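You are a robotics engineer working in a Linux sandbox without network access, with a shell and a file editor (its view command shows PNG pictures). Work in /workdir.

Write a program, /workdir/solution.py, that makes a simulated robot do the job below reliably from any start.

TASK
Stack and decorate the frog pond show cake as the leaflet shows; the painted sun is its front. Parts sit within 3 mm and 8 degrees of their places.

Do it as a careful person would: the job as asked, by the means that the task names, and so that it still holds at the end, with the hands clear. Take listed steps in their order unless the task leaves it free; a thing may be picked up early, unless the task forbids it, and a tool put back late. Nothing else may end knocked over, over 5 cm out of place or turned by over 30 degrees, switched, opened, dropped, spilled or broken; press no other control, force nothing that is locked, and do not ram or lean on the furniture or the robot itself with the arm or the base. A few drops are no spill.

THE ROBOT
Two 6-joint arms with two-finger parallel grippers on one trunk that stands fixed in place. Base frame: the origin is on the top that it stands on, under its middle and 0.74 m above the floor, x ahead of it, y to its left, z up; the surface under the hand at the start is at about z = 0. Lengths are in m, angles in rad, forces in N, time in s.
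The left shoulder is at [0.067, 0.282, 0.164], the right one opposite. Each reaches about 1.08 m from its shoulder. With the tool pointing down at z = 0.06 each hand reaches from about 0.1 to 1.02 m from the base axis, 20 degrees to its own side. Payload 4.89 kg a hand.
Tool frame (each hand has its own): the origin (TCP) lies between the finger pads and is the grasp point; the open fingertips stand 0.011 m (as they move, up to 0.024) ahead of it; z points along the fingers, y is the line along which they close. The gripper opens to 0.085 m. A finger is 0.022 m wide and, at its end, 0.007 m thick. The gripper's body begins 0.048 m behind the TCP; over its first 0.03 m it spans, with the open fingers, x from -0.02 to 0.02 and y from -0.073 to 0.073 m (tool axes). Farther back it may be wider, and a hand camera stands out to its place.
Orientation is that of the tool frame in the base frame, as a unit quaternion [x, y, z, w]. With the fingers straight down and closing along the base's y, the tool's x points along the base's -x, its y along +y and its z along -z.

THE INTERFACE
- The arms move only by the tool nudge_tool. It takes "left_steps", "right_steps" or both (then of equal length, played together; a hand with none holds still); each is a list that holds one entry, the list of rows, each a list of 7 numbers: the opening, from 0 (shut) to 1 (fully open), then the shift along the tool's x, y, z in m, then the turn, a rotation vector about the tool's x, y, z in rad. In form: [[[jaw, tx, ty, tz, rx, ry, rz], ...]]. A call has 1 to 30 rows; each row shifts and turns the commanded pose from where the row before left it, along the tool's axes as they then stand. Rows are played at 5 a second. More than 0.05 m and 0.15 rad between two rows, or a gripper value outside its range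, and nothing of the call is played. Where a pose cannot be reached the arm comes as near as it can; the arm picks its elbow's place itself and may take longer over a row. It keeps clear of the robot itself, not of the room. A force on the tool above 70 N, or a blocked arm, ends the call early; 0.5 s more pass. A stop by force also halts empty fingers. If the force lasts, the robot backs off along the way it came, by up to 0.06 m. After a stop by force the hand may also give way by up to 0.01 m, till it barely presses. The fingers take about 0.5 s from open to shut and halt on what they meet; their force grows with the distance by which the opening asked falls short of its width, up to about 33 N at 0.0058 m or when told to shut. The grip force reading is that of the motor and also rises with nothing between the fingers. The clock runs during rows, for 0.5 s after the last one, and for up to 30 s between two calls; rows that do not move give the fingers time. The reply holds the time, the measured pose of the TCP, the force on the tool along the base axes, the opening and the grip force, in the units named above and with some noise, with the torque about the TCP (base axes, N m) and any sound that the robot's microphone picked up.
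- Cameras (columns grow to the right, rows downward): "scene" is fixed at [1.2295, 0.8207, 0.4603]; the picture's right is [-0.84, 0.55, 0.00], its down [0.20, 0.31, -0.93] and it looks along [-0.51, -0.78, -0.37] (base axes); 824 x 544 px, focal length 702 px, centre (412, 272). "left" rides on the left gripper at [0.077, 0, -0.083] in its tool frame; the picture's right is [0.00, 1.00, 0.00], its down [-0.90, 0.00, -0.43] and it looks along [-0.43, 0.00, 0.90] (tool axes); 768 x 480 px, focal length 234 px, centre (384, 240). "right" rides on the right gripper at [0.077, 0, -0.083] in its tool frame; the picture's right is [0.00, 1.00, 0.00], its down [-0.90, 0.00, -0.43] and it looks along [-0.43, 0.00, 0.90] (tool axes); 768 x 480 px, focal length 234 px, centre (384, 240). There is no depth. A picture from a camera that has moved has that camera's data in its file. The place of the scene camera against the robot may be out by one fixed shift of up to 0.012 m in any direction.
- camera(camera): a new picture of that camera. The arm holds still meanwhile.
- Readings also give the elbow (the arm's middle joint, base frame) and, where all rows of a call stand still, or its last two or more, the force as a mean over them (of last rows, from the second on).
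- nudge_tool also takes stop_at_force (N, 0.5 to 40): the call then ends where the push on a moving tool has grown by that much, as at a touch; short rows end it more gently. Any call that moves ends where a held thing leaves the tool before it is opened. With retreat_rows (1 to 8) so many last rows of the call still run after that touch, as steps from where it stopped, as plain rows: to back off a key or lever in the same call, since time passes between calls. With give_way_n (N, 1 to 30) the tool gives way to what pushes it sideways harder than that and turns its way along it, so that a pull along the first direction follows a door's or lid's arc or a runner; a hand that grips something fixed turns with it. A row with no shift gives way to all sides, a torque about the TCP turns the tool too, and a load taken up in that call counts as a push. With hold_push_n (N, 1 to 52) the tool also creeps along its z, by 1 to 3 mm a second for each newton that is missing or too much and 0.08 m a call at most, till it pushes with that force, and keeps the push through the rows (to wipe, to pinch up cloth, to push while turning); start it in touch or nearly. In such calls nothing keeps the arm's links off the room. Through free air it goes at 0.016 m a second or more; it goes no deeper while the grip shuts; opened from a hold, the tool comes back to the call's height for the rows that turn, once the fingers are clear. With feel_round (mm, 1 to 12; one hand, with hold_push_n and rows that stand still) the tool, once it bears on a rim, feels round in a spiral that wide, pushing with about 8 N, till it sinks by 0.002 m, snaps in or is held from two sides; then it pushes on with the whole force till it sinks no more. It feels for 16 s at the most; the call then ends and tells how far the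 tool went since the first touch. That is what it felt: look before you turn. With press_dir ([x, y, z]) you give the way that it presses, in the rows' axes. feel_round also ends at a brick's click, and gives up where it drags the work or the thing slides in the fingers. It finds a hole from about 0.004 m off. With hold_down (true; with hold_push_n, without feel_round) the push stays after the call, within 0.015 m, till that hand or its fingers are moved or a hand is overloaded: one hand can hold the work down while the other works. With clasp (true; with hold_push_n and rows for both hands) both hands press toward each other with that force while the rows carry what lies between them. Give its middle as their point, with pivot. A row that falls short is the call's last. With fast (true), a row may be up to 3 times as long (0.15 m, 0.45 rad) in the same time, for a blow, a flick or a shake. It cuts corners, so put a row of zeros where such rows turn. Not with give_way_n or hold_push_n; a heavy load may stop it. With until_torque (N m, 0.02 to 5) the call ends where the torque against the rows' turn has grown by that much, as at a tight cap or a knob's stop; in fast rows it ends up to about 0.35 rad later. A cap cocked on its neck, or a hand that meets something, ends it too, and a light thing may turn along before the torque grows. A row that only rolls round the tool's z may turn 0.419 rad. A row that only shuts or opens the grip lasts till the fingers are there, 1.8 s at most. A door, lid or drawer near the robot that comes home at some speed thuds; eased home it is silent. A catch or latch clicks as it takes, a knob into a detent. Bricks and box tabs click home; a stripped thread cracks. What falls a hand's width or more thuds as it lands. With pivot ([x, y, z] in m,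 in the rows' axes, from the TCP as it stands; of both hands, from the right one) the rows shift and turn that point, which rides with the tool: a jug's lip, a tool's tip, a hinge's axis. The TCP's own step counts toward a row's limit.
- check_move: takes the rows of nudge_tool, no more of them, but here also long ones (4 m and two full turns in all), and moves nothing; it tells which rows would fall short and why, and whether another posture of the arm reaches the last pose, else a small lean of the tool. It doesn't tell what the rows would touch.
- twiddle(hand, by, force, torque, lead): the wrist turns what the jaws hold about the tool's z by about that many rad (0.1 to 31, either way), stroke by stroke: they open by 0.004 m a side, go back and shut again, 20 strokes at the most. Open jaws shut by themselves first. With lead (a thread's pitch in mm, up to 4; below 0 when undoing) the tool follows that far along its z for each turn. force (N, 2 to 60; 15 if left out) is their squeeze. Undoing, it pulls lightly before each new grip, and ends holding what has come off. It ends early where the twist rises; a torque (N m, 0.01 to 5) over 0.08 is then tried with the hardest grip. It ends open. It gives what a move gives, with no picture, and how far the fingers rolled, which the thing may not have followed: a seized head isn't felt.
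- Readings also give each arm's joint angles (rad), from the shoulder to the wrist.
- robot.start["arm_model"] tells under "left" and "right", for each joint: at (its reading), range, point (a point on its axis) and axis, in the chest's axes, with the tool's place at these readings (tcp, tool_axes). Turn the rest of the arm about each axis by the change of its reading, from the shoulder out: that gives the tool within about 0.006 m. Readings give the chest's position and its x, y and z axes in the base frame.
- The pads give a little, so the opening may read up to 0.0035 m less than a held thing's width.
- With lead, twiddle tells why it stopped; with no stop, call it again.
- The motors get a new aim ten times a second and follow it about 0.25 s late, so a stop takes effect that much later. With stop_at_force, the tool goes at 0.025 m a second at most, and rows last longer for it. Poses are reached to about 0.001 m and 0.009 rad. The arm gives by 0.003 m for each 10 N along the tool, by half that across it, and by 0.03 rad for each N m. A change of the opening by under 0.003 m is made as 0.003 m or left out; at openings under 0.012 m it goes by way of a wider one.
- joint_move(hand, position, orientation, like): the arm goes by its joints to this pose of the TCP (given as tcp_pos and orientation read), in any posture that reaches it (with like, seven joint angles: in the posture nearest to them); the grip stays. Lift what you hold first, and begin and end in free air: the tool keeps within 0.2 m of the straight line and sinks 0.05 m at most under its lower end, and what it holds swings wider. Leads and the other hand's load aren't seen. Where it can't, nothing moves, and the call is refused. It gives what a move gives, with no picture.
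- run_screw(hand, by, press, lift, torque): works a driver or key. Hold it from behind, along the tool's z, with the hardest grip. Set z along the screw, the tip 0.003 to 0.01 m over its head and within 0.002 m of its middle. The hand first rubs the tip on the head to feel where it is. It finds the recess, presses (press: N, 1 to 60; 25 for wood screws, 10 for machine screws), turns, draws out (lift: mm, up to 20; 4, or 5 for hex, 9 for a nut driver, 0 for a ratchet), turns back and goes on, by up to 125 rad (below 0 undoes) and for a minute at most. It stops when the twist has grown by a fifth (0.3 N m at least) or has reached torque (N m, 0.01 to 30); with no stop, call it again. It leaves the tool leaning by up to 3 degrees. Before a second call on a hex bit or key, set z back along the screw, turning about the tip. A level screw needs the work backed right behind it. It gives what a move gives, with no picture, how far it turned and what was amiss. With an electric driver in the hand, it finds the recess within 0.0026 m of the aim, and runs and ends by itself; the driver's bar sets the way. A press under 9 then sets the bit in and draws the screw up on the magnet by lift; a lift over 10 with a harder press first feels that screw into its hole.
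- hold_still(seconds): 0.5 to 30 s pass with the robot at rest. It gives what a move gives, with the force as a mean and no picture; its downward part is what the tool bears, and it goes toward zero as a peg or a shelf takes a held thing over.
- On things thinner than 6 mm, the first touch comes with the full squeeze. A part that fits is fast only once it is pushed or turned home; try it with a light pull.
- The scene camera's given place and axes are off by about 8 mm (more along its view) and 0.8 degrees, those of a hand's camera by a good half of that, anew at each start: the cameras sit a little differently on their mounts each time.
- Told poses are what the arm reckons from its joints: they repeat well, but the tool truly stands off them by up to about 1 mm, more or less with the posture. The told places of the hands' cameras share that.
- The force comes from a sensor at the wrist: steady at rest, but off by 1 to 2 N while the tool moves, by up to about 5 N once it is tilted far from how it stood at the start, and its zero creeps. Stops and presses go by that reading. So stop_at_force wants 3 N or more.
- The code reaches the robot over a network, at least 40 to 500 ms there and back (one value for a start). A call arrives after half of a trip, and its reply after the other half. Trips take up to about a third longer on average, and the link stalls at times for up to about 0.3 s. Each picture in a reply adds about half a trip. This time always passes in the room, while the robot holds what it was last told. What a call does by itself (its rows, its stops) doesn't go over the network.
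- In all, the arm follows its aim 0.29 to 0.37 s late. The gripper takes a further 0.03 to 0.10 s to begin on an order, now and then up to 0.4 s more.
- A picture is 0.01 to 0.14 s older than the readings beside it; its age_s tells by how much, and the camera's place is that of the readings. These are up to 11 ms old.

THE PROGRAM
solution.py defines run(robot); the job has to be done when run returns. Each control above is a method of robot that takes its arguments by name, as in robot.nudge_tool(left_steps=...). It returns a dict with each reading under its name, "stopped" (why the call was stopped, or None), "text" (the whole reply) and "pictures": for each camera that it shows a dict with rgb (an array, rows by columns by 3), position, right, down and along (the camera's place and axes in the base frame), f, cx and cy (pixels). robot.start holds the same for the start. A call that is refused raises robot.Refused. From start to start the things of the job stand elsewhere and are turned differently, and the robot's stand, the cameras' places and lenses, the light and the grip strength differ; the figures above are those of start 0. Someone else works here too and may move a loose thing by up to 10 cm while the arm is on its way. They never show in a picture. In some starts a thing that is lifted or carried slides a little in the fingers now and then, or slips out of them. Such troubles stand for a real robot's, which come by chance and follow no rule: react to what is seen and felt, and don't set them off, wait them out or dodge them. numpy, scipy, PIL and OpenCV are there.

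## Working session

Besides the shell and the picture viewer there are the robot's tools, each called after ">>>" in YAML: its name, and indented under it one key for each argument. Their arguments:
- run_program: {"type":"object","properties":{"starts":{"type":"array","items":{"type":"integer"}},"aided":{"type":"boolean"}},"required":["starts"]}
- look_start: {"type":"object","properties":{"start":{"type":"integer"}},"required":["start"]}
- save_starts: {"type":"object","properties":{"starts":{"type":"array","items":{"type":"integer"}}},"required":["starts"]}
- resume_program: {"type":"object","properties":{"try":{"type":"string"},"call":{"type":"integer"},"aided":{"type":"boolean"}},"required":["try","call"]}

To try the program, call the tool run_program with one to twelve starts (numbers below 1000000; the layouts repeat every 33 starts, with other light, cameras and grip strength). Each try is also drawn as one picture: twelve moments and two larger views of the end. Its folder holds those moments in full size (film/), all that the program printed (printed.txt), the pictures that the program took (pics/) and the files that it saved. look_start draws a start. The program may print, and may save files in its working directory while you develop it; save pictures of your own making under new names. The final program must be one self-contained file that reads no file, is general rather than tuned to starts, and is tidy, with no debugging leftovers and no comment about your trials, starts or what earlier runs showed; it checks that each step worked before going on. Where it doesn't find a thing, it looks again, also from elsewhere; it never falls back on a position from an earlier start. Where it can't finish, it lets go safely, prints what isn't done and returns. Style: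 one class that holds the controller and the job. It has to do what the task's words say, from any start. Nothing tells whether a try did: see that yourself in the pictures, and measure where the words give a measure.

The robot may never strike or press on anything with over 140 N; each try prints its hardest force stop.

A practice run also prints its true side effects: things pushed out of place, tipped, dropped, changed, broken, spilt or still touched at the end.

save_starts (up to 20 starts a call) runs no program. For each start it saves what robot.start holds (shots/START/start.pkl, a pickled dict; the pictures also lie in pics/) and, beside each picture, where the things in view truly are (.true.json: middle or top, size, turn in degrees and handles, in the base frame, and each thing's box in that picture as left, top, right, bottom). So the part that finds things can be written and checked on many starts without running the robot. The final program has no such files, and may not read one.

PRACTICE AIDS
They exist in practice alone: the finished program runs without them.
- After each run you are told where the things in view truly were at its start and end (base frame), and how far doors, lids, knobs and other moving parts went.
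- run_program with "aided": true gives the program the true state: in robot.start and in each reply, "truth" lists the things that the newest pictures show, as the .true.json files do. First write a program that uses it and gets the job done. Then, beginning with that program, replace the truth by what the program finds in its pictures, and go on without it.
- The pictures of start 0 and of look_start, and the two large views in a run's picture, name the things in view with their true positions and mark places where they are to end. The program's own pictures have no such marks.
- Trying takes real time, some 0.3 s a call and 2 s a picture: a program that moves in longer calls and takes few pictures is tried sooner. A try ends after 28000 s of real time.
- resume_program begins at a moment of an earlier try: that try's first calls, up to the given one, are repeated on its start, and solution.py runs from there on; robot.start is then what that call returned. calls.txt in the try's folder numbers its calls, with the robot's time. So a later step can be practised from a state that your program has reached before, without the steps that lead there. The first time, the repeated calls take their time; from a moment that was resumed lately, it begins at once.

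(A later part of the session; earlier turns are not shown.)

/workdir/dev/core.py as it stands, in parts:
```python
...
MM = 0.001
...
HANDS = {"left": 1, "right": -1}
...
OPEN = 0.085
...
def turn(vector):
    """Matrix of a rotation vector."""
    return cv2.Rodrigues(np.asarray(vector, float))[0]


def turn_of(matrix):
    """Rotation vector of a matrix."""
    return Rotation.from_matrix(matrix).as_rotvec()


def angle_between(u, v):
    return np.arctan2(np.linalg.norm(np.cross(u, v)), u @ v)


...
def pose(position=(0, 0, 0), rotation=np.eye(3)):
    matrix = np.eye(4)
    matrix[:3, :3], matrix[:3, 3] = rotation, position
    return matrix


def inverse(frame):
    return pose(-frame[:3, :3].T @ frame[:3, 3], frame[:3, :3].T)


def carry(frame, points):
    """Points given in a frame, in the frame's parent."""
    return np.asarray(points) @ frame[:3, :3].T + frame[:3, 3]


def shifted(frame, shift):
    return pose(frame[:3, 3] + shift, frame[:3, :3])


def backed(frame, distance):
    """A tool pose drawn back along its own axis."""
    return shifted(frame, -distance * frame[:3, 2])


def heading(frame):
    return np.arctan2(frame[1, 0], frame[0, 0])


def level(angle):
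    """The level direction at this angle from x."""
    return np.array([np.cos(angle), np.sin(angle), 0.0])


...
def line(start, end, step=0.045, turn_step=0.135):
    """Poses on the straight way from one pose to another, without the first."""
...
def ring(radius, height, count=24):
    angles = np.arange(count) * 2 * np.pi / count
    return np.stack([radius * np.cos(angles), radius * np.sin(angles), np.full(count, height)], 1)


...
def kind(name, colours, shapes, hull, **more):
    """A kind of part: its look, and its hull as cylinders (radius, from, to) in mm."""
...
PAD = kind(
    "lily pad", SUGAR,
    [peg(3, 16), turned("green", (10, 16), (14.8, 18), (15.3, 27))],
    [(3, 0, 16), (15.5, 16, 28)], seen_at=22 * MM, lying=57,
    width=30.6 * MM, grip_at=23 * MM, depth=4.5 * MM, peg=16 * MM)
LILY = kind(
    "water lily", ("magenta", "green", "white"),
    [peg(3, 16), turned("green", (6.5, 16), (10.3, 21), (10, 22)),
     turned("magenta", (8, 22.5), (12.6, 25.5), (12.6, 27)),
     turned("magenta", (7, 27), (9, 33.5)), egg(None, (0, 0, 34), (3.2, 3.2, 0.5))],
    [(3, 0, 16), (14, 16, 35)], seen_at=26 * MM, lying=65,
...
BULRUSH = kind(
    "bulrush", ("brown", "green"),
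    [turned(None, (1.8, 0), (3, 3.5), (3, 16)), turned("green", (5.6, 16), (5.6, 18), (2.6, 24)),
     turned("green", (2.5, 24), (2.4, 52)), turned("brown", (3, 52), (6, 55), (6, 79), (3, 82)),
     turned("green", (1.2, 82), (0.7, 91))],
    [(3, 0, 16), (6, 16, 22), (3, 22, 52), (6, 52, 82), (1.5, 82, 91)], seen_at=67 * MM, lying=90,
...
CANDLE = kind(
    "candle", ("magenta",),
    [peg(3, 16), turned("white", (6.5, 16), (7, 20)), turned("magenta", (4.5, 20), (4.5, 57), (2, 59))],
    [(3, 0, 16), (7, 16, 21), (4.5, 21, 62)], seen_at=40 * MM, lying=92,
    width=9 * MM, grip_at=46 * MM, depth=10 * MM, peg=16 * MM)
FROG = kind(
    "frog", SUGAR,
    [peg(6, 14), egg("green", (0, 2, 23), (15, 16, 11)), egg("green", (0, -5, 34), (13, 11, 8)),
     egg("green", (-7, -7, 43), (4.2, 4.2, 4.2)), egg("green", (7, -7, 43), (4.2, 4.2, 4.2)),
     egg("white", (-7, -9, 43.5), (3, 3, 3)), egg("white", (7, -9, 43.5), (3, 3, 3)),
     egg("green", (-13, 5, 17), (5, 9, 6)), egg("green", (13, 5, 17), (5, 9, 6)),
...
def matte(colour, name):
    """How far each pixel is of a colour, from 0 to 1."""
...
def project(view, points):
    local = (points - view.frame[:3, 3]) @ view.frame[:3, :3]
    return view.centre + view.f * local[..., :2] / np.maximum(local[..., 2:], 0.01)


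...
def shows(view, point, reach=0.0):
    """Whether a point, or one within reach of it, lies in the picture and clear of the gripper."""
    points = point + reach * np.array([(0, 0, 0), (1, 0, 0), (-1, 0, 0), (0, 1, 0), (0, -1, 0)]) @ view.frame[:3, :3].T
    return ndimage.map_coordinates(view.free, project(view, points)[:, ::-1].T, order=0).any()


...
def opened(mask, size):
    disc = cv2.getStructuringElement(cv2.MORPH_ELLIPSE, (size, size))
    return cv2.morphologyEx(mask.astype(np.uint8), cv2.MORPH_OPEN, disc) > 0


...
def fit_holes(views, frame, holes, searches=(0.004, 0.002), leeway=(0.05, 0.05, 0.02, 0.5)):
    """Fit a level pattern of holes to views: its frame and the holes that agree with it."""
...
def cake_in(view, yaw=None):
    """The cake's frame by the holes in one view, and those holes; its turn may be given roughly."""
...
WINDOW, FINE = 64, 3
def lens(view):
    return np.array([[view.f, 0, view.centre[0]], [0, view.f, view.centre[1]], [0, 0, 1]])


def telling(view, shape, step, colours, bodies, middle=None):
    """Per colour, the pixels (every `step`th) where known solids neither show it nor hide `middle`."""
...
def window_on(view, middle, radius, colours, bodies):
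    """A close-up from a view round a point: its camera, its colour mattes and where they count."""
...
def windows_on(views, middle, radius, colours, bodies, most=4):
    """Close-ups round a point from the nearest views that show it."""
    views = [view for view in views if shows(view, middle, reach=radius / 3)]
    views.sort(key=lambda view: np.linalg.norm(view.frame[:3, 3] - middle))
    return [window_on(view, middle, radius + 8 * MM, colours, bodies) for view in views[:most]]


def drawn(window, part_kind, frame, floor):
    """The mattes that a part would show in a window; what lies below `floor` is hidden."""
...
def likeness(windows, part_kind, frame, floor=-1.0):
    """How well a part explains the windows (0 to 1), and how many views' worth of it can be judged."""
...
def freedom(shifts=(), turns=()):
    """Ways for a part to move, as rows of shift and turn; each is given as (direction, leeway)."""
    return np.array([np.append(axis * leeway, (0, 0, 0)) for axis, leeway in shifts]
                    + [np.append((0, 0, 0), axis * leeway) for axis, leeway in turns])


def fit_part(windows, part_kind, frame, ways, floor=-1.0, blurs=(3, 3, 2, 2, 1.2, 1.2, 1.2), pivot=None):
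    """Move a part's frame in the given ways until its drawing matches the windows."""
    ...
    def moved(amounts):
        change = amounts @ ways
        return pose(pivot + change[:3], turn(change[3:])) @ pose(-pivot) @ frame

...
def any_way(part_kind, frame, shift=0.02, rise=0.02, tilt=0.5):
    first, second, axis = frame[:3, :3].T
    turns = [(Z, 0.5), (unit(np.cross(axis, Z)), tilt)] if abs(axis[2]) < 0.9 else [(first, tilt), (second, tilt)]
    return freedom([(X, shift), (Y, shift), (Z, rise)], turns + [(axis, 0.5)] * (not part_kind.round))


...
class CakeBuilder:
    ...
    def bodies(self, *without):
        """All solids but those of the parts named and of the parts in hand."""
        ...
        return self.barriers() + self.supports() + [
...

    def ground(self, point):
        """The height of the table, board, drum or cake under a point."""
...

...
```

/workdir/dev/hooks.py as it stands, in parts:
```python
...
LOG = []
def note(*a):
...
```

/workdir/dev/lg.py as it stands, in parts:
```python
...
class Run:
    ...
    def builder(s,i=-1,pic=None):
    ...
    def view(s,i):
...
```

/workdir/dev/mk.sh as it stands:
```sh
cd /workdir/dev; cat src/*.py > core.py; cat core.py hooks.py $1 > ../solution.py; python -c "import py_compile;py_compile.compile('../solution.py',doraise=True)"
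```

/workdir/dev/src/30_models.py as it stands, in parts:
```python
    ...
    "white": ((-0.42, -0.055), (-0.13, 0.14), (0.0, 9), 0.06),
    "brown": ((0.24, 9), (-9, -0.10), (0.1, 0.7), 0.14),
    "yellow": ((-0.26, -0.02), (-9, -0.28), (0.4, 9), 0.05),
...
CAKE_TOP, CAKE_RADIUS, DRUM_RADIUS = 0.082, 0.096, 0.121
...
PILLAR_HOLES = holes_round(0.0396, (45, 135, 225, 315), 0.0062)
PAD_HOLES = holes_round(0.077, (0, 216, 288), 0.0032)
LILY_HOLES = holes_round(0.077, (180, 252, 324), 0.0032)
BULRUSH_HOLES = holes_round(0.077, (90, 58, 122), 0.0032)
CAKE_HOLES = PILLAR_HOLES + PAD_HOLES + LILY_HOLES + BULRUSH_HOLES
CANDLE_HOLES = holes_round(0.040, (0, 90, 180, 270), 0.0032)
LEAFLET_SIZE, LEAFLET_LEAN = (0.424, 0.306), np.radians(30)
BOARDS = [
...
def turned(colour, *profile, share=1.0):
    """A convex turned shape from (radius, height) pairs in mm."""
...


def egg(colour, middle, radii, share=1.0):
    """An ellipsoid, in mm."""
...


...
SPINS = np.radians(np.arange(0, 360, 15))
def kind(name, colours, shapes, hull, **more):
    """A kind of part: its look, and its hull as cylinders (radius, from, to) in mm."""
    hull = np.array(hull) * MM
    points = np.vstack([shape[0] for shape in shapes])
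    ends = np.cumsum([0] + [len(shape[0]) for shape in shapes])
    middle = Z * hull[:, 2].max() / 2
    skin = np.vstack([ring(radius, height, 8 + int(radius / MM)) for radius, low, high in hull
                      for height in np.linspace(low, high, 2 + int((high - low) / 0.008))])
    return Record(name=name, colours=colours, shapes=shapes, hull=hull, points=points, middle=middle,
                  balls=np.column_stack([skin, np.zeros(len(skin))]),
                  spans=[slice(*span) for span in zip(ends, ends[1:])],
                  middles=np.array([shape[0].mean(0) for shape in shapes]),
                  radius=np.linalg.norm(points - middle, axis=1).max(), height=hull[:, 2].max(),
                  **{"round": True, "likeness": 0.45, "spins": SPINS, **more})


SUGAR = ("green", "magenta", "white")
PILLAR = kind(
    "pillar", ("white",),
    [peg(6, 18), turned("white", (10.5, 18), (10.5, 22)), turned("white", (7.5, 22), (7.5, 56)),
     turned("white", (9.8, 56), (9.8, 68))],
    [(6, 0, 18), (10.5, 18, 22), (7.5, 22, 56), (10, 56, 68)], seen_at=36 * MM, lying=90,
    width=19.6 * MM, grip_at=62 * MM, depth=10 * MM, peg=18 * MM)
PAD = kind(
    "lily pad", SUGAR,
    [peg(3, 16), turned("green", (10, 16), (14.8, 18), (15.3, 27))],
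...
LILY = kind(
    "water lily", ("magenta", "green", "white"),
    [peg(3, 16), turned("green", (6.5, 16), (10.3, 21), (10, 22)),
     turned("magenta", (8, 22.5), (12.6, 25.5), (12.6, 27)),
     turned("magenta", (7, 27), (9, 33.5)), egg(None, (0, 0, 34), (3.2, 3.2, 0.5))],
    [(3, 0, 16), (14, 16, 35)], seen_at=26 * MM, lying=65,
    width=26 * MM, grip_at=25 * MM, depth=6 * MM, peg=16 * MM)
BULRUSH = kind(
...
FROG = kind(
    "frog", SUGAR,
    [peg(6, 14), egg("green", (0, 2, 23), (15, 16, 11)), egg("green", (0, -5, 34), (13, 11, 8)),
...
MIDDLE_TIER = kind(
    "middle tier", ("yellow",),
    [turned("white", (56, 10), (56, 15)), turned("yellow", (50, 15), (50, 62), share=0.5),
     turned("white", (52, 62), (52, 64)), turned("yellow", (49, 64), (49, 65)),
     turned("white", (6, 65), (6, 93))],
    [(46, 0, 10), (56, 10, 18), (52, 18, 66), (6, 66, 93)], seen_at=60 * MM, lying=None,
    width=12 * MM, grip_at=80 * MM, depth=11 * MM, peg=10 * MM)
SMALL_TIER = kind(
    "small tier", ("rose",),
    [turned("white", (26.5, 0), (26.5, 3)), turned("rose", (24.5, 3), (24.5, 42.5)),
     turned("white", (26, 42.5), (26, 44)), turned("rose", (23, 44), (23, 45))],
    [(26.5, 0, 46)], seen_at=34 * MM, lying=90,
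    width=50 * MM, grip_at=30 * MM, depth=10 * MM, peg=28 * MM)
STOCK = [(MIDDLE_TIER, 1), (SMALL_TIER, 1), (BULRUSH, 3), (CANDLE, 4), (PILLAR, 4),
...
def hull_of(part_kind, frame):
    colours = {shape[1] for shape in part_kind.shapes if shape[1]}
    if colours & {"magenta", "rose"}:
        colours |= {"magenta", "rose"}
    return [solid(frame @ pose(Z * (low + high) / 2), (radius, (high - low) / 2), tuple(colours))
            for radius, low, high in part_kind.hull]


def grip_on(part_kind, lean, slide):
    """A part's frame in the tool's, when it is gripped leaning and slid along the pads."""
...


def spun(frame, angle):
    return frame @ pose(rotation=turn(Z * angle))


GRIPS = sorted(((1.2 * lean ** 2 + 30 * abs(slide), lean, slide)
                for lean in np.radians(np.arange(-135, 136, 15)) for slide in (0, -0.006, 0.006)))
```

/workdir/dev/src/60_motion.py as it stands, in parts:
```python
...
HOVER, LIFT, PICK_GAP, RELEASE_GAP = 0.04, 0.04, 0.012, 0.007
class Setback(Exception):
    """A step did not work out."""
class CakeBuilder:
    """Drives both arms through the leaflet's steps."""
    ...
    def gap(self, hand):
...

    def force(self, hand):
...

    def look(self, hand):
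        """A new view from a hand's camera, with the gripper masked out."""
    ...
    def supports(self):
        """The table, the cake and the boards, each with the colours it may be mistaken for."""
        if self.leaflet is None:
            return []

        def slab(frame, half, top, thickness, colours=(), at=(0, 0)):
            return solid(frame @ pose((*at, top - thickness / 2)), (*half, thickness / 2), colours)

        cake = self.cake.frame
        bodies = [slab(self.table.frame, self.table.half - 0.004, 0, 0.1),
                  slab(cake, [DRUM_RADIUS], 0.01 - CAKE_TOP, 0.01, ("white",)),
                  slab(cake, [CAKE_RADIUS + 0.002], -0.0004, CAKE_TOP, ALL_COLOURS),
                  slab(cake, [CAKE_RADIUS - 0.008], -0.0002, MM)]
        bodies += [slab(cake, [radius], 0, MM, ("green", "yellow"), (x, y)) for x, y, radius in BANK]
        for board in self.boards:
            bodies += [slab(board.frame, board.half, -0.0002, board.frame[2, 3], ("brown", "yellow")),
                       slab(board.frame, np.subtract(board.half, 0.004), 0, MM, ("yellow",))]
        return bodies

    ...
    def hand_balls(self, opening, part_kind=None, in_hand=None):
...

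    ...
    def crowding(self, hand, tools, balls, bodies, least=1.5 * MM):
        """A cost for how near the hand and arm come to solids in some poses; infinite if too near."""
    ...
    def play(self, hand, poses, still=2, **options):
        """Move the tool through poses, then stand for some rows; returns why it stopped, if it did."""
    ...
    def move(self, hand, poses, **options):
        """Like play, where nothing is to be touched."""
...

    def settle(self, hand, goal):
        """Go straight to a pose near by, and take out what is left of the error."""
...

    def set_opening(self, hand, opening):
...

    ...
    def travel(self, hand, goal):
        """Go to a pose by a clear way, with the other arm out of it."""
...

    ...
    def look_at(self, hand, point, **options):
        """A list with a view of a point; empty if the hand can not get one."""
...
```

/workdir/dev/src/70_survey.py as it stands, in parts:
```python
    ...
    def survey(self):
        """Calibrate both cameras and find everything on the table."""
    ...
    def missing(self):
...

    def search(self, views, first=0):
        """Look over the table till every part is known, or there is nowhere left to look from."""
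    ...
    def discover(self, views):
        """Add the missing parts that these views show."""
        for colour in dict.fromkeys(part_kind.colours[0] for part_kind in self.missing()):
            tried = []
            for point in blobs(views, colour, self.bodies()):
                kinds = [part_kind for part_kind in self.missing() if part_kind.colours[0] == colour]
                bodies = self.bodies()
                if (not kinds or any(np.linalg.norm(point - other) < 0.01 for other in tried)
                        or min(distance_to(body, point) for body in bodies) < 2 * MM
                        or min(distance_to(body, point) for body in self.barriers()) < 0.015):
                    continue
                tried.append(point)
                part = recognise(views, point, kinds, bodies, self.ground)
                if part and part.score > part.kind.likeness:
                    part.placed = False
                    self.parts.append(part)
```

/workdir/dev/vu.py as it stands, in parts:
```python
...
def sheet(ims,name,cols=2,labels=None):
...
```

View /workdir/v/a.png

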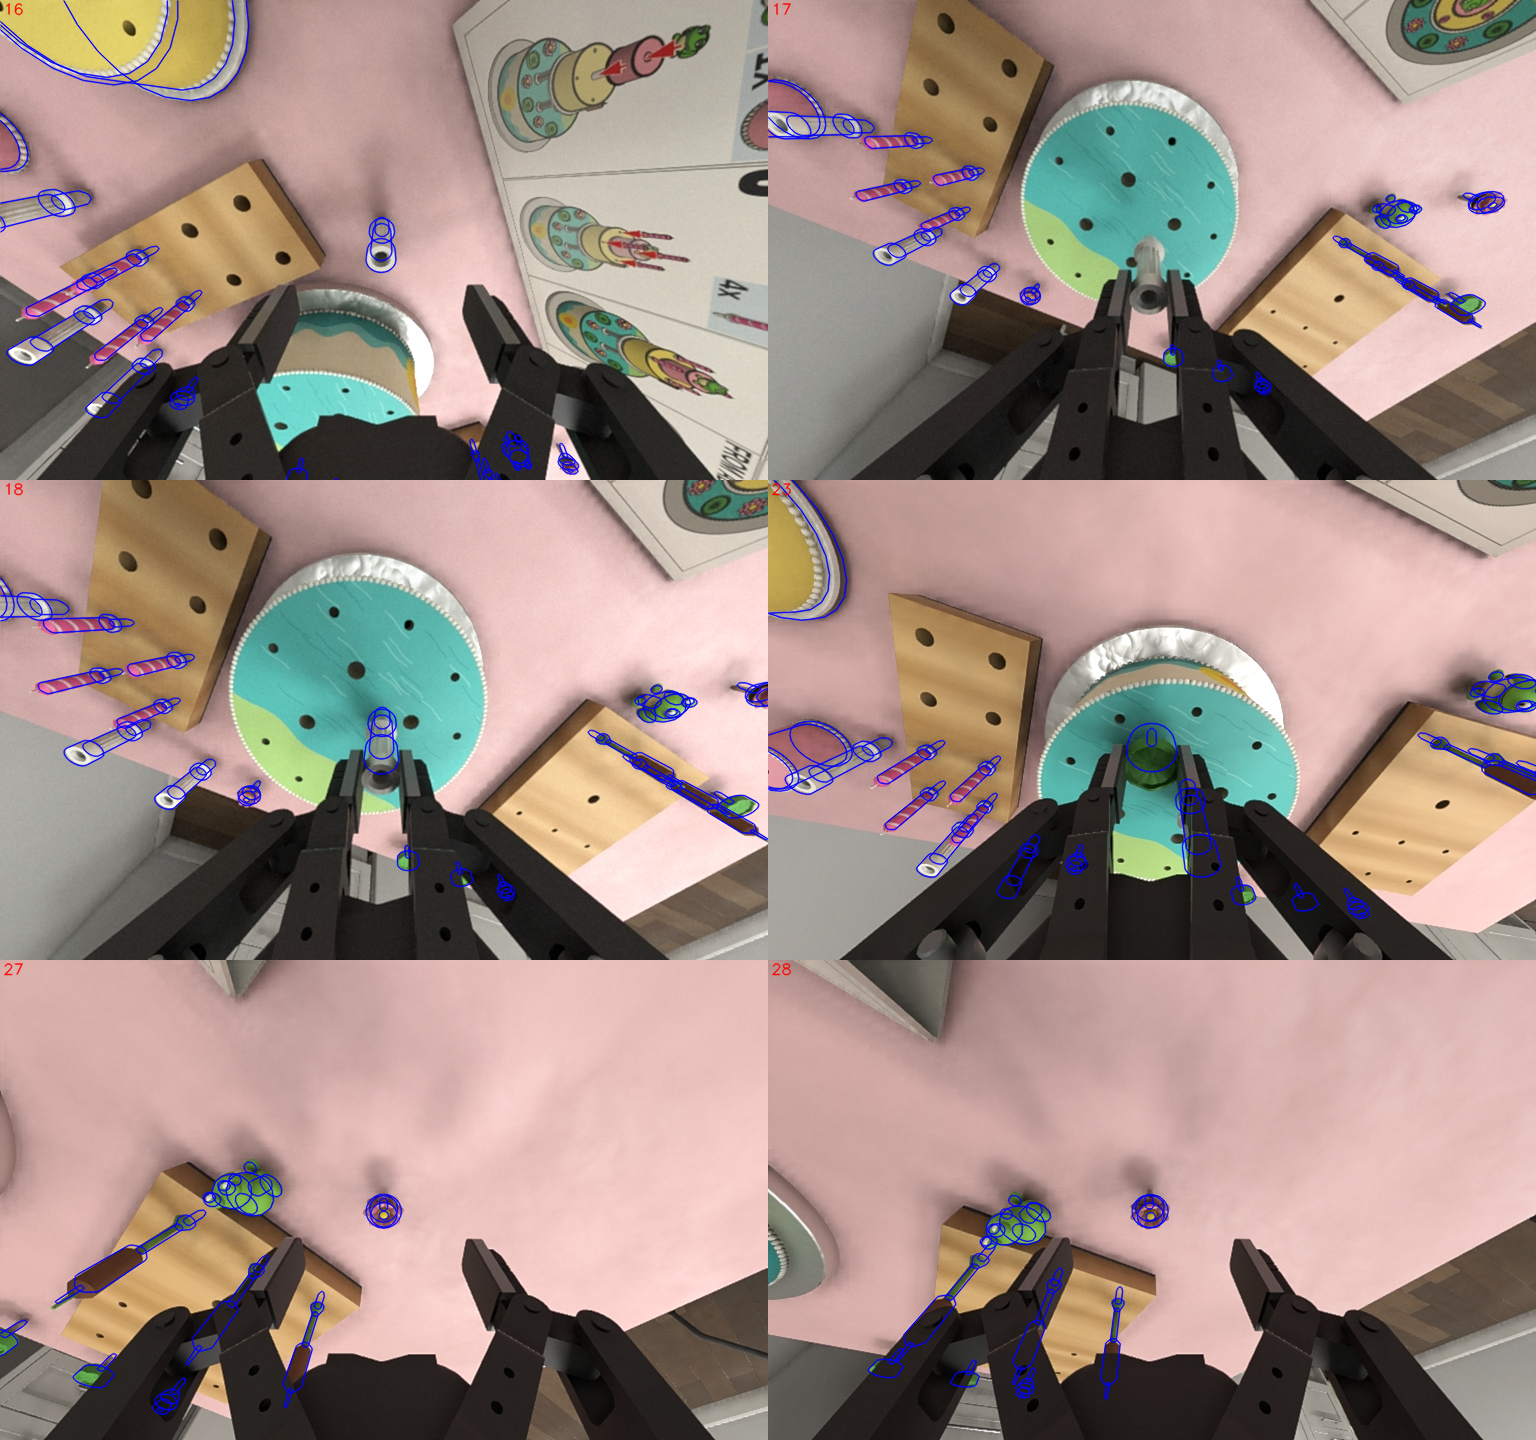

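```bash
cd /workdir/dev; cat >> lg.py <<'E'
def panel(v,p,bodies,floor=-1,px=192):
    m=carry(p.frame,p.kind.middle);w=window_on(v,m,p.kind.radius+8*MM,p.kind.colours,bodies)
    warp=lens(v)@v.frame[:3,:3].T@w.frame[:3,:3]@np.linalg.inv(lens(w))
    rgb=cv2.warpPerspective(v.rgb,warp,(192,192),flags=cv2.INTER_CUBIC|cv2.WARP_INVERSE_MAP);rgb=(255*(rgb/255.)**0.7).astype(np.uint8)
    def c(a): a=np.dstack([a,np.zeros((WINDOW,WINDOW,3))])[...,:3];return cv2.resize((a*200).astype(np.uint8)+(50*(1-w.counts.min(2)))[...,None].astype(np.uint8),(192,192),interpolation=cv2.INTER_LINEAR)
    return cv2.resize(np.vstack([rgb,c(w.seen),c(drawn(w,p.kind,p.frame,floor))]),(px,3*px))
E
python - <<'E'
from lg import *
r=Run('008_start0');b=r.builder(15);V={i:r.view(i) for i in (14,15,16,20,21,25,26,27,28,32)}
def P(k,xy): return min((p for p in b.parts if p.kind is k),key=lambda p:np.linalg.norm(p.frame[:2,3]-xy))
L=P(LILY,(.55,.35));L.frame=pose((0.5497,0.3493,0));B=P(BULRUSH,(.66,.25));C=P(CANDLE,(.796,-.15));F=P(FROG,(0,0))
items=[(L,25),(L,27),(B,32),(B,27),(C,14),(F,27),(F,32),(P(PAD,(.64,.47)),20)]
sheet([panel(V[i],p,b.bodies(p),b.ground(p.frame[:3,3])) for p,i in items],'a',8)
E
```

```text
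(no output)
```

View /workdir/v/a.png

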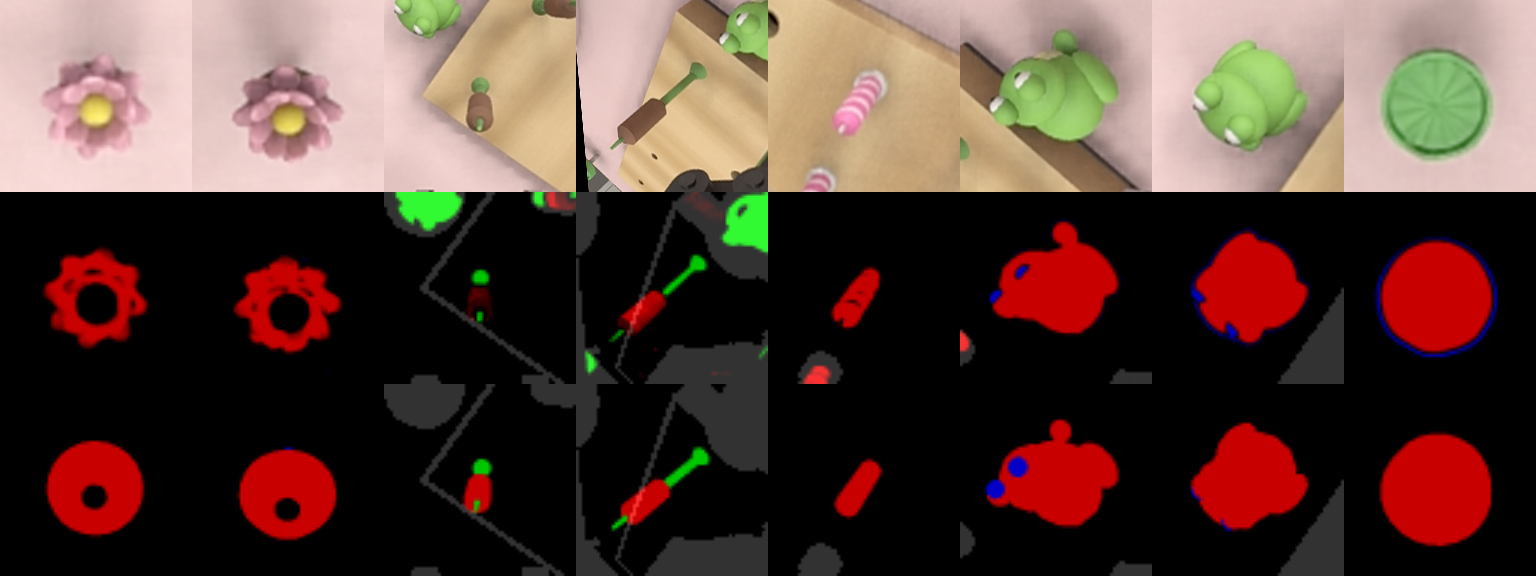

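```bash
cd /workdir/dev; python - <<'E'
from lg import *
r=Run('008_start0');b=r.builder(15)
def stats(n,v,pts):
    px=project(v,np.array(pts)).round().astype(int);print(n,v.colour[px[:,1],px[:,0]].round(2).tolist())
B=sorted((p for p in b.parts if p.kind is BULRUSH),key=lambda p:p.frame[1,3])
for i in (32,27,6,1):
    v=r.view(i);stats('bul',v,[carry(p.frame,Z*0.068) for p in B if shows(v,carry(p.frame,Z*0.068))] or [B[0].frame[:3,3]])
v=r.view(6);f=b.boards[0].frame;stats('wood',v,carry(f,[(x,0.03,0) for x in np.linspace(-.11,.05,6)]))
v=r.view(27);stats('wood',v,carry(f,[(-0.11,y,0) for y in np.linspace(-.07,.07,4)]))
E
python - <<'E'
s=open('/workdir/dev/src/30_models.py').read()
s=s.replace('''"brown": ((0.24, 9), (-9, -0.10), (0.1, 0.7), 0.14),''','''"brown": ((0.17, 9), (-9, -0.08), (0.04, 0.75), 0.10),
    "teal": ((-9, -0.5), (-0.13, 0.12), (0.3, 9), 0.05),''')
s=s.replace('SUGAR = ("green", "magenta", "white")\n','').replace('"lily pad", SUGAR','"lily pad", ("green",)').replace('"frog", SUGAR','"frog", ("green",)').replace('("magenta", "green", "white")','("magenta", "green")')
s=s.replace('egg(None, (0, 0, 34), (3.2, 3.2, 0.5))','egg(None, (0, 0, 32), (5, 5, 1))').replace('turned("magenta", (7, 27), (9, 33.5))','turned("magenta", (7, 27), (9, 32.5))')
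s=s.replace('width=26 * MM','width=28 * MM').replace('width=19.6 * MM','width=20.4 * MM')
s=s.replace('''    if colours & {"magenta", "rose"}:
        colours |= {"magenta", "rose"}
''','''    if colours & {"magenta", "rose"}:
        colours |= {"magenta", "rose"}
    colours.add("teal")
''')
s+='''def site_for(part_kind, base, top, hole=(0, 0), pattern=(), plane=None, spins=SPINS):
    """A place for a part on a base. It enters at the height `top`; holes at the height `plane` show the way."""
    return Record(kind=part_kind, base=base, seat=pose((*hole[:2], top - part_kind.peg)), pattern=pattern,
                  plane=pose(Z * (top if plane is None else plane)), spins=spins, depth=part_kind.peg)


def seats_of(sites):
    """All frames that a part may take in some sites, each with its site."""
    return [(site, spun(site.base.frame @ site.seat, spin)) for site in sites for spin in site.spins]


'''
open('/workdir/dev/src/30_models.py','w').write(s)
s=open('/workdir/dev/src/60_motion.py').read()
s=s.replace('slab(cake, [CAKE_RADIUS - 0.008], -0.0002, MM)]','slab(cake, [CAKE_RADIUS - 0.008], -0.0002, MM, ("teal",))]').replace('("green", "yellow"), (x, y))','("green", "yellow", "teal"), (x, y))').replace('0.01, ("white",)),','0.01, ("white", "teal")),')
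open('/workdir/dev/src/60_motion.py','w').write(s)
E
cat > src/75_watch.py <<'E'
    # ------------------------------------------------------------ keeping track

    def loose(self):
        return [part for part in self.parts if not part.placed and all(part is not held for held in self.held.values())]

    def forget(self, part):
        self.parts = [other for other in self.parts if other is not part]

    def windows(self, part, views, frame=None):
        middle = carry(part.frame if frame is None else frame, part.kind.middle)
        return windows_on(views, middle, part.kind.radius, part.kind.colours, self.bodies(part))

    def cake_strayed(self, view):
        """Whether a view shows the pond where the cake should not be."""
        tells = telling(view, view.free.shape, 4, ("teal",), self.bodies())[..., 0] & (view.free[2::4, 2::4] > 0)
        stray = opened(tells & (matte(view.colour[2::4, 2::4], "teal") > 0.5), 3)
        return stray.sum() * (4 * (view.frame[2, 3] - CAKE_TOP) / view.f) ** 2 > 400 * MM ** 2

    def move_cake(self, frame):
        """Note a new frame for the cake and for all that it bears."""
        change = frame @ inverse(self.cake.frame)
        for thing in [self.cake] + [part for part in self.parts if part.placed]:
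            thing.frame = change @ thing.frame

    def find_cake_again(self, hand, view):
        """Find the cake in this view or, failing that, from straight above."""
        for attempt in range(3):
            frame, found = cake_in(view, heading(self.cake.frame))
            if frame is not None and len(found) < 5:
                frame, found = max([(frame, found), cake_in(view)], key=lambda fit: len(fit[1]) * (len(fit[1]) >= 5))
            if len(found) >= 5 or frame is not None and attempt == 2:
                return self.move_cake(pose((*frame[:2, 3], CAKE_TOP), frame[:3, :3]))
            if frame is not None and attempt:
                self.move_cake(pose((*frame[:2, 3], CAKE_TOP), self.cake.frame[:3, :3]))
            self.move(hand, [shifted(self.tool(hand), Z * 0.02)], still=0)
            view, = self.look_at(hand, self.cake.frame[:3, 3], distance=0.38 - 0.06 * attempt) or [self.look(hand)]
        raise Setback("the cake is not to be seen")

    def watch(self, hand):
        """A new view; whatever it shows to have been moved is looked for again."""
        view = self.look(hand)
        if self.cake_strayed(view):
            self.find_cake_again(hand, view)
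        for part in self.loose():
            if np.linalg.norm((part.frame - view.frame)[:3, 3]) < 0.3:
                score, judged = likeness(self.windows(part, [view]), part.kind, part.frame, self.ground(part.frame[:3, 3]))
                if judged > 0.7 and score < 0.15:
                    self.forget(part)
        if self.missing():
            self.discover([view])
        return view

    def refit(self, part, views):
        """Fit a known part to new views; False if they do not show it there."""
        part_kind, windows = part.kind, self.windows(part, views)
        if not windows:
            return False
        floor = self.ground(part.frame[:3, 3])
        frame = fit_part(windows, part_kind, part.frame, any_way(part_kind, part.frame, rise=0.003, tilt=0.1), floor)
        score, judged = likeness(windows, part_kind, frame, floor)
        middle = carry(frame, part_kind.middle)
        if frame[2, 2] > 0.9:
            foot = min(floor, floor - part_kind.peg, key=lambda z: abs(middle[2] - part_kind.middle[2] - z))
            ways = freedom([(X, 0.02), (Y, 0.02), (Z, 0.0003)], [(Z, 0.5)] * (not part_kind.round))
            upright = pose((*middle[:2], max(foot, 0)), turn(Z * heading(frame)))
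            upright = fit_part(windows, part_kind, upright, ways, floor, (2, 1.2, 1.2, 1.2))
            if likeness(windows, part_kind, upright, floor)[0] > score - part_kind.doubt:
                frame = upright
        part.score = score
        if score < part_kind.likeness or judged < 0.4:
            return False
        part.frame = tidy(part_kind, frame)
        if part_kind is MIDDLE_TIER:
            return self.fit_tier(part, views)
        return True

    def fit_tier(self, part, views):
        """Place the middle tier exactly, and find its turn, by its candle holes."""
        top = pose(part.frame[:3, 3] + Z * MIDDLE_TOP)
        fits = [fit_holes(views, spun(top, yaw), CANDLE_HOLES, (0.006, 0.002), (0.01, 0.01, 0.001, 0.3))
                for yaw in np.radians(range(0, 90, 10))]
        top, found = max(fits, key=lambda fit: len(fit[1]))
        if len(found) >= 3:
            part.frame = shifted(top, -Z * MIDDLE_TOP)
        return len(found) >= 3

E
cat > src/80_job.py <<'E'
    # ------------------------------------------------------------ planning a grip

    def pick_cost(self, hand, part_kind, tool, bodies):
        if tool[2, 2] > -0.3:
            return np.inf
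        cost = self.crowding(hand, [tool, backed(tool, 0.02), backed(tool, HOVER)],
                             self.hand_balls(part_kind.width + PICK_GAP), bodies)
        if cost < np.inf:
            cost += 0.3 * self.crowding(hand, [tool, shifted(tool, Z * LIFT)], self.hand_balls(part_kind.width), bodies)
        return cost + 0.05 * np.linalg.norm(turn_of(self.tool(hand)[:3, :3].T @ tool[:3, :3]))

    def place_cost(self, hand, site, tool, bodies):
        if tool[2, 2] > -0.3:
            return np.inf
        return self.crowding(hand, [tool, backed(tool, HOVER), shifted(tool, Z * (site.depth + HOVER))],
                             self.hand_balls(site.kind.width + RELEASE_GAP), bodies)

    def plan(self, hand, part, sites):
        """The cheapest grip that takes a part to one of some sites; its cost is infinite if there is none."""
        bodies, seats, best = self.bodies(part), seats_of(sites), Record(cost=np.inf)
        for effort, lean, slide in GRIPS:
            if effort >= best.cost or abs(lean) > part.kind.most_lean:
                continue
            places = {}
            for spin in part.kind.spins:
                in_hand = spun(grip_on(part.kind, lean, slide), spin)
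                tool = part.frame @ inverse(in_hand)
                cost = effort + self.pick_cost(hand, part.kind, tool, bodies)
                for site, seat in seats if cost < best.cost else ():
                    place = seat @ inverse(in_hand)
                    key = (place.round(3) + 0.0).tobytes()
                    if key not in places:
                        places[key] = self.place_cost(hand, site, place, bodies)
                    if cost + places[key] < best.cost:
                        best = Record(cost=cost + places[key], tool=tool, in_hand=in_hand)
        return best

    def choose(self, sites):
        """The hand and the part to go for next, and the sites that it is to be taken to."""
        parts = sorted((part for part in self.loose() if part.kind is sites[0].kind),
                       key=lambda part: (part.frame[2, 2] > 0.9, part.frame[1, 3]))
        options = []
        for part in parts:
            for hand in sorted(HANDS, key=lambda hand: -HANDS[hand] * part.frame[1, 3]):
                options.append((self.plan(hand, part, sites).cost, hand, part))
                if options[-1][0] < 3:
                    return hand, part, sites
        cost, hand, part = min(options, key=lambda option: option[0], default=(np.inf, None, None))
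        if cost == np.inf:
            raise Setback(f"no {sites[0].kind.name} can be gripped")
        return hand, part, sites

    # ------------------------------------------------------------ picking

    def pick(self, hand, part, sites):
        """Look closely at a part, take it and lift it."""
        vantage = self.vantage(hand, carry(part.frame, part.kind.middle), yaws=(0.9, -0.9, 0), distance=0.17)
        goal, views = vantage, []
        for _ in range(5):
            if goal is not None:
                self.travel(hand, goal)
                views = views[-1:] + [self.watch(hand)]
                if all(part is not other for other in self.parts) or not self.refit(part, views):
                    self.forget(part)
                    raise Setback(f"the {part.kind.name} is not where it was")
            plan = self.plan(hand, part, sites)
            if plan.cost == np.inf:
                raise Setback(f"there is no grip on the {part.kind.name}")
            goal = backed(plan.tool, HOVER)
            if len(views) > 1 and len(line(self.tool(hand), goal, 0.008, 0.3)) == 1:
                break
            if self.opening[hand] < part.kind.width + PICK_GAP:
                self.set_opening(hand, part.kind.width + PICK_GAP)
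        else:
            raise Setback(f"the {part.kind.name} does not show clearly")
        self.opening[hand] = part.kind.width + PICK_GAP
        self.move(hand, [goal], still=3)
        self.move(hand, line(goal, plan.tool, 0.012))
        self.settle(hand, plan.tool)
        self.set_opening(hand, part.kind.squeeze)
        self.held[hand], part.in_hand = part, plan.in_hand
        self.move(hand, line(self.tool(hand), shifted(self.tool(hand), Z * LIFT), 0.012), still=0)
        if not self.holds(hand):
            raise Setback(f"the {part.kind.name} was missed")

    def holds(self, hand):
        return self.gap(hand) > max(self.opening[hand] + MM, 0.004)

    def check_grip(self, hand, view):
        """Fit the held part's place in the hand to a view; returns how far its tip has moved."""
        part, tool = self.held[hand], self.tool(hand)
        before, (x, y, z) = tool @ part.in_hand, tool[:3, :3].T
        windows = self.windows(part, [view], before)
        ways = freedom([(x, 0.001), (y, 0.001), (z, 0.0005)], [(y, 0.02), (x, 0.01)])
        frame = fit_part(windows, part.kind, before, ways, pivot=carry(before, Z * part.kind.grip_at)) if windows else before
        part.score = likeness(windows, part.kind, frame)[0]
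        part.in_hand = inverse(tool) @ frame
        return np.linalg.norm((frame - before)[:3, 3])

    # ------------------------------------------------------------ placing

    def best_seat(self, hand, sites):
        """The site and the frame in it that suit the present grip best."""
        part, bodies, here = self.held[hand], self.bodies(), self.tool(hand)

        def cost(option):
            tool = option[1] @ inverse(part.in_hand)
            return (self.place_cost(hand, option[0], tool, bodies) + np.linalg.norm((tool - here)[:2, 3])
                    + 0.1 * np.linalg.norm(turn_of(here[:3, :3].T @ tool[:3, :3])))

        best = min(seats_of(sites), key=cost)
        if cost(best) == np.inf:
            raise Setback(f"the {part.kind.name} can not be placed with this grip")
        return best

    def aim(self, site, view):
        """Correct the frame of a site's base by the holes that a view shows; False if it shows none."""
        plane, found = fit_holes([view], site.base.frame @ site.plane, site.pattern, leeway=(0.004, 0.004, 0.0002, 0.003))
        frame = plane @ inverse(site.plane)
        if site.base is self.cake:
            self.move_cake(frame)
        site.base.frame = frame
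        return bool(found) or not site.pattern

    def put(self, hand, sites):
        """Take the held part to one of some sites, seat it and let go; returns that site."""
        part = self.held[hand]
        for _ in range(5):
            site, seat = self.best_seat(hand, sites)
            seat = inverse(site.base.frame) @ seat
            over = shifted(site.base.frame @ seat, Z * (site.depth + HOVER)) @ inverse(part.in_hand)
            self.travel(hand, over)
            view = self.look(hand)
            slid = self.check_grip(hand, view)
            if self.cake_strayed(view) or not self.aim(site, view):
                self.find_cake_again(hand, view)
            elif slid < 0.003:
                break
        else:
            raise Setback(f"the place for the {part.kind.name} does not show")
        self.insert(hand, site.base.frame @ seat @ inverse(part.in_hand), site.depth)
        part.frame = site.base.frame @ seat
        self.release(hand)
        return site

    def insert(self, hand, home, depth):
        """Lower the held part into its place, feeling round for the hole if it does not go in."""
        for shift in PECKS:
            goal = shifted(home, shift)
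            self.settle(hand, shifted(goal, Z * (depth + 0.002)))
            free = self.force(hand)
            self.play(hand, line(self.tool(hand), shifted(goal, Z * (depth - 0.0025)), 0.002), still=3)
            if (self.force(hand) - free)[2] < 2.5:
                self.play(hand, line(self.tool(hand), shifted(goal, -Z * MM), 0.002), still=3, stop_at_force=6)
                if self.tool(hand)[2, 3] < goal[2, 3] + 0.003:
                    return
            self.move(hand, [shifted(self.tool(hand), Z * (goal[2, 3] + depth + 0.002 - self.tool(hand)[2, 3]))])
        raise Setback("the hole was not found")

    def release(self, hand):
        self.set_opening(hand, min(self.gap(hand) + RELEASE_GAP, OPEN))
        self.held[hand] = None
        self.move(hand, line(self.tool(hand), backed(self.tool(hand), HOVER), 0.015))

    # ------------------------------------------------------------ the job

    def fill(self, sites):
        """Put a part of the right kind into each of some sites; returns the last part."""
        while sites:
            if sites[0].kind in self.missing():
                self.search([])
            hand, part, _ = self.choose(sites)
            self.pick(hand, part, sites)
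            site = self.put(hand, sites)
            part.placed = True
            self.watch(hand)
            sites = [other for other in sites if other is not site]
        return part

    def build(self):
        for part_kind, holes in ((PILLAR, PILLAR_HOLES), (PAD, PAD_HOLES), (LILY, LILY_HOLES), (BULRUSH, BULRUSH_HOLES)):
            self.fill([site_for(part_kind, self.cake, 0, hole, CAKE_HOLES) for hole in holes])
        quarters = np.arange(4) * np.pi / 2
        middle = self.fill([site_for(MIDDLE_TIER, self.cake, PILLAR.height - PILLAR.peg, spins=quarters)])
        small = self.fill([site_for(SMALL_TIER, middle, MIDDLE_TIER.height, pattern=CANDLE_HOLES, plane=MIDDLE_TOP)])
        small.frame = pose(small.frame[:3, 3], self.cake.frame[:3, :3])
        self.fill([site_for(FROG, small, SMALL_TOP, pattern=[(0, 0, 0.0062)], spins=[0])])
        self.fill([site_for(CANDLE, middle, MIDDLE_TOP, hole, CANDLE_HOLES) for hole in CANDLE_HOLES])
E
python - <<'E'
s=open('/workdir/dev/src/30_models.py').read()
s=s.replace('"likeness": 0.45,','"likeness": 0.45, "doubt": 0.06, "squeeze": 0.0, "most_lean": 3,')
s=s.replace('LEAFLET_SIZE,','MIDDLE_TOP, SMALL_TOP = 0.065, 0.045\nLEAFLET_SIZE,',1)
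s=s.replace('''def spun(''','''def tidy(part_kind, frame):
    """A round part's frame, spun so that its y axis lies level."""
    axis = frame[:3, 2]
    if not part_kind.round or part_kind is MIDDLE_TIER:
        return frame
    yaw = np.arctan2(axis[1], axis[0]) if abs(axis[2]) < 0.9999 else 0.0
    return pose(frame[:3, 3], turn(Z * yaw) @ turn(Y * angle_between(Z, axis)))


def spun(''')
s=s.replace('depth=11 * MM, peg=10 * MM','depth=11 * MM, peg=10 * MM, doubt=1').replace('depth=10 * MM, peg=28 * MM','depth=10 * MM, peg=28 * MM, doubt=0.1')
s+='''PECKS = [np.zeros(3)] + [point for radius, count in ((0.0016, 6), (0.003, 12)) for point in ring(radius, 0, count)]


'''
open('/workdir/dev/src/30_models.py','w').write(s)
s=open('/workdir/dev/src/70_survey.py').read()
s=s.replace('part.placed = False','part.placed, part.frame = False, tidy(part.kind, part.frame)')
open('/workdir/dev/src/70_survey.py','w').write(s)
E
cat >> hooks.py <<'E'
def traced(name, after):
    f = getattr(CakeBuilder, name)
    def g(self, *a, **k):
        pre = dict(cake=self.cake and self.cake.frame.copy(), ih={h: p and p.in_hand.copy() for h, p in self.held.items()}, n=self.robot.n)
        if name == 'aim': pre['base'] = a[0].base.frame.copy()
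        o = f(self, *a, **k); after(self, o, pre, *a); return o
    setattr(CakeBuilder, name, g)
mm = lambda v: (np.asarray(v) * 1e3).round(1)
dg = lambda f: round(np.degrees(angle_between(Z, f[:3, 2])), 1)
traced('pick', lambda b, o, pre, h, p, s: note(f'PICK {pre["n"]}-{b.robot.n} pic{len(LOG)-1}', h, p.kind.name, mm(p.frame[:3, 3]), dg(p.frame), 'sc', round(p.score, 2), 'lean', round(180 - dg(p.in_hand)), 'gap', mm(b.gap(h)), 'Fz', round(b.force(h)[2], 1)))
traced('check_grip', lambda b, o, pre, h, v: note(f'  grip pic{len(LOG)-1}', mm((b.held[h].in_hand - pre['ih'][h])[:3, 3]), np.degrees(turn_of(b.held[h].in_hand[:3, :3] @ pre['ih'][h][:3, :3].T)).round(1), 'sc', round(b.held[h].score, 2)))
traced('aim', lambda b, o, pre, s, v: note('  aim', o, mm((s.base.frame - pre['base'])[:3, 3])))
traced('insert', lambda b, o, pre, h, home, d: note('  in', mm((b.tool(h) - home)[:3, 3]), 'F', b.force(h).round(1), 'calls', b.robot.n - pre['n']))
traced('find_cake_again', lambda b, o, pre, h, v: note('CAKE', b.robot.n, mm((b.cake.frame - pre['cake'])[:3, 3])))
traced('forget', lambda b, o, pre, p: note('FORGET', b.robot.n, f'pic{len(LOG)-1}', p.kind.name, mm(p.frame[:3, 3]), round(p.score, 2)))
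E
cat > m3.py <<'E'
COUNT = {}
def insert(b, hand, home, depth):
    k = b.held[hand].kind; COUNT[k.name] = COUNT.get(k.name, 0) + 1; c = COUNT[k.name]
    goal = shifted(home, X * (0.001 if c == 2 else 0)); b.settle(hand, shifted(goal, Z * (depth + 0.003))); b.play(hand, [], still=3); z = b.force(hand)
    D = round(depth * 1e3); prev = -3; out = []
    for d in [-1, 1, 3, 5, 8] + list(range(11, D - 3, 4)) + [D - 2, D, D + 2, D + 4, D + 6]:
        if d <= prev: continue
        if c == 3 and d > D - 6: break
        st = b.play(hand, [shifted(b.tool(hand), -Z * (d - prev) * MM)], still=3); prev = d
        F = b.force(hand) - z; out.append(f'{d}:{(goal - b.tool(hand))[2, 3] * 1e3 + D:.1f}/{F[2]:.1f}/{np.hypot(*F[:2]):.1f}')
        if F[2] > 5.5 and d > D - 3 or F[2] > 14: break
    note('   ', *out)
CakeBuilder.insert = insert
def main(b):
    b.survey(); b.build()
E
sh mk.sh m3.py
```

```text
bul [[0.20999999344348907, -0.27000001072883606, 0.46000000834465027], [0.2199999988079071, -0.2800000011920929, 0.30000001192092896], [0.3100000023841858, -0.3799999952316284, 0.23999999463558197]]
bul [[0.3199999928474426, -0.3199999928474426, 0.25999999046325684]]
bul [[-0.07000000029802322, -0.03999999910593033, 0.18000000715255737]]
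bul [[0.3100000023841858, -0.3799999952316284, 0.25999999046325684], [0.27000001072883606, -0.4000000059604645, 0.2800000011920929], [0.30000001192092896, -0.4099999964237213, 0.25999999046325684]]
wood [[-0.15000000596046448, -0.029999999329447746, 0.8399999737739563], [-0.019999999552965164, -0.05000000074505806, 0.15000000596046448], [0.009999999776482582, -0.3100000023841858, 0.949999988079071], [0.009999999776482582, -0.3100000023841858, 1.0], [0.029999999329447746, -0.3499999940395355, 0.8799999952316284], [0.029999999329447746, -0.3499999940395355, 0.8899999856948853]]
wood [[0.03999999910593033, -0.41999998688697815, 0.7699999809265137], [0.029999999329447746, -0.38999998569488525, 0.7400000095367432], [-0.03999999910593033, -0.029999999329447746, 0.3100000023841858], [0.009999999776482582, -0.33000001311302185, 0.949999988079071]]
```

>>> run_program:
  starts: [0]

```text
start 0: the program ran to its end; ended at 1176 s after 572 calls; force stops 0; side effects: show candle4 is still touched; picture: runs/009_start0/film.png
truly, at the start (base frame, m): show cake base middle [0.717, 0.062, 0.041], turned -105.0 degrees; middle cake tier middle [0.647, -0.322, 0.047], turned 6.0 degrees; small cake tier middle [0.834, -0.338, 0.023], turned -179.0 degrees; cake candle middle [0.845, -0.21, 0.043], turned 85.0 degrees; cake candle middle [0.85, -0.157, 0.043], turned 85.0 degrees; cake candle middle [0.791, -0.206, 0.043], turned 85.0 degrees; cake candle middle [0.796, -0.152, 0.043], turned 85.0 degrees; cake pillar middle [0.814, -0.272, 0.034], turned -75.0 degrees; cake pillar middle [0.602, -0.121, 0.034], turned 117.0 degrees; cake pillar middle [0.906, -0.189, 0.034], turned -131.0 degrees; cake pillar middle [0.923, -0.112, 0.034], turned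 109.0 degrees; sugar lily pad middle [0.928, 0.272, 0.014], turned -171.0 degrees; sugar lily pad middle [0.645, 0.477, 0.014], turned 46.0 degrees; sugar lily pad middle [0.935, 0.181, 0.014], turned 83.0 degrees; sugar water lily middle [0.925, -0.051, 0.018], turned -105.0 degrees; sugar water lily middle [0.55, 0.349, 0.018], turned -58.0 degrees
truly, at the end (base frame, m): show cake base middle [0.717, 0.061, 0.041], turned -105.0 degrees; middle cake tier middle [0.718, 0.061, 0.171], turned -16.0 degrees; small cake tier middle [0.719, 0.061, 0.209], turned -179.0 degrees; cake candle middle [0.754, -0.292, 0.006], turned -174.0 degrees; cake candle middle [0.85, -0.157, 0.043], turned 85.0 degrees; cake candle middle [0.555, 0.129, 0.006], turned -102.0 degrees; cake candle middle [0.796, -0.152, 0.083], turned 85.0 degrees; cake pillar middle [0.736, 0.026, 0.098], turned -76.0 degrees; cake pillar middle [0.682, 0.042, 0.098], turned 112.0 degrees; cake pillar middle [0.752, 0.08, 0.098], turned -134.0 degrees; cake pillar middle [0.698, 0.096, 0.098], turned 105.0 degrees; sugar lily pad middle [0.69, 0.133, 0.078], turned -111.0 degrees; sugar lily pad middle [0.696, -0.013, 0.078], turned 48.0 degrees; sugar lily pad middle [0.639, 0.058, 0.078], turned 84.0 degrees; sugar water lily middle [0.652, 0.104, 0.082], turned -93.0 degrees; sugar water lily middle [0.656, 0.013, 0.082], turned -59.0 degrees
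self.travel(hand, over)
    ~~~~~~~~~~~^^^^^^^^^^^^
  File "solution.py", line 1100, in travel
    self.follow(hand, goal)
    ~~~~~~~~~~~^^^^^^^^^^^^
  File "solution.py", line 1105, in follow
    raise Setback(f"the {hand} hand has no clear way")
<run_path>.Setback: the left hand has no clear way
```

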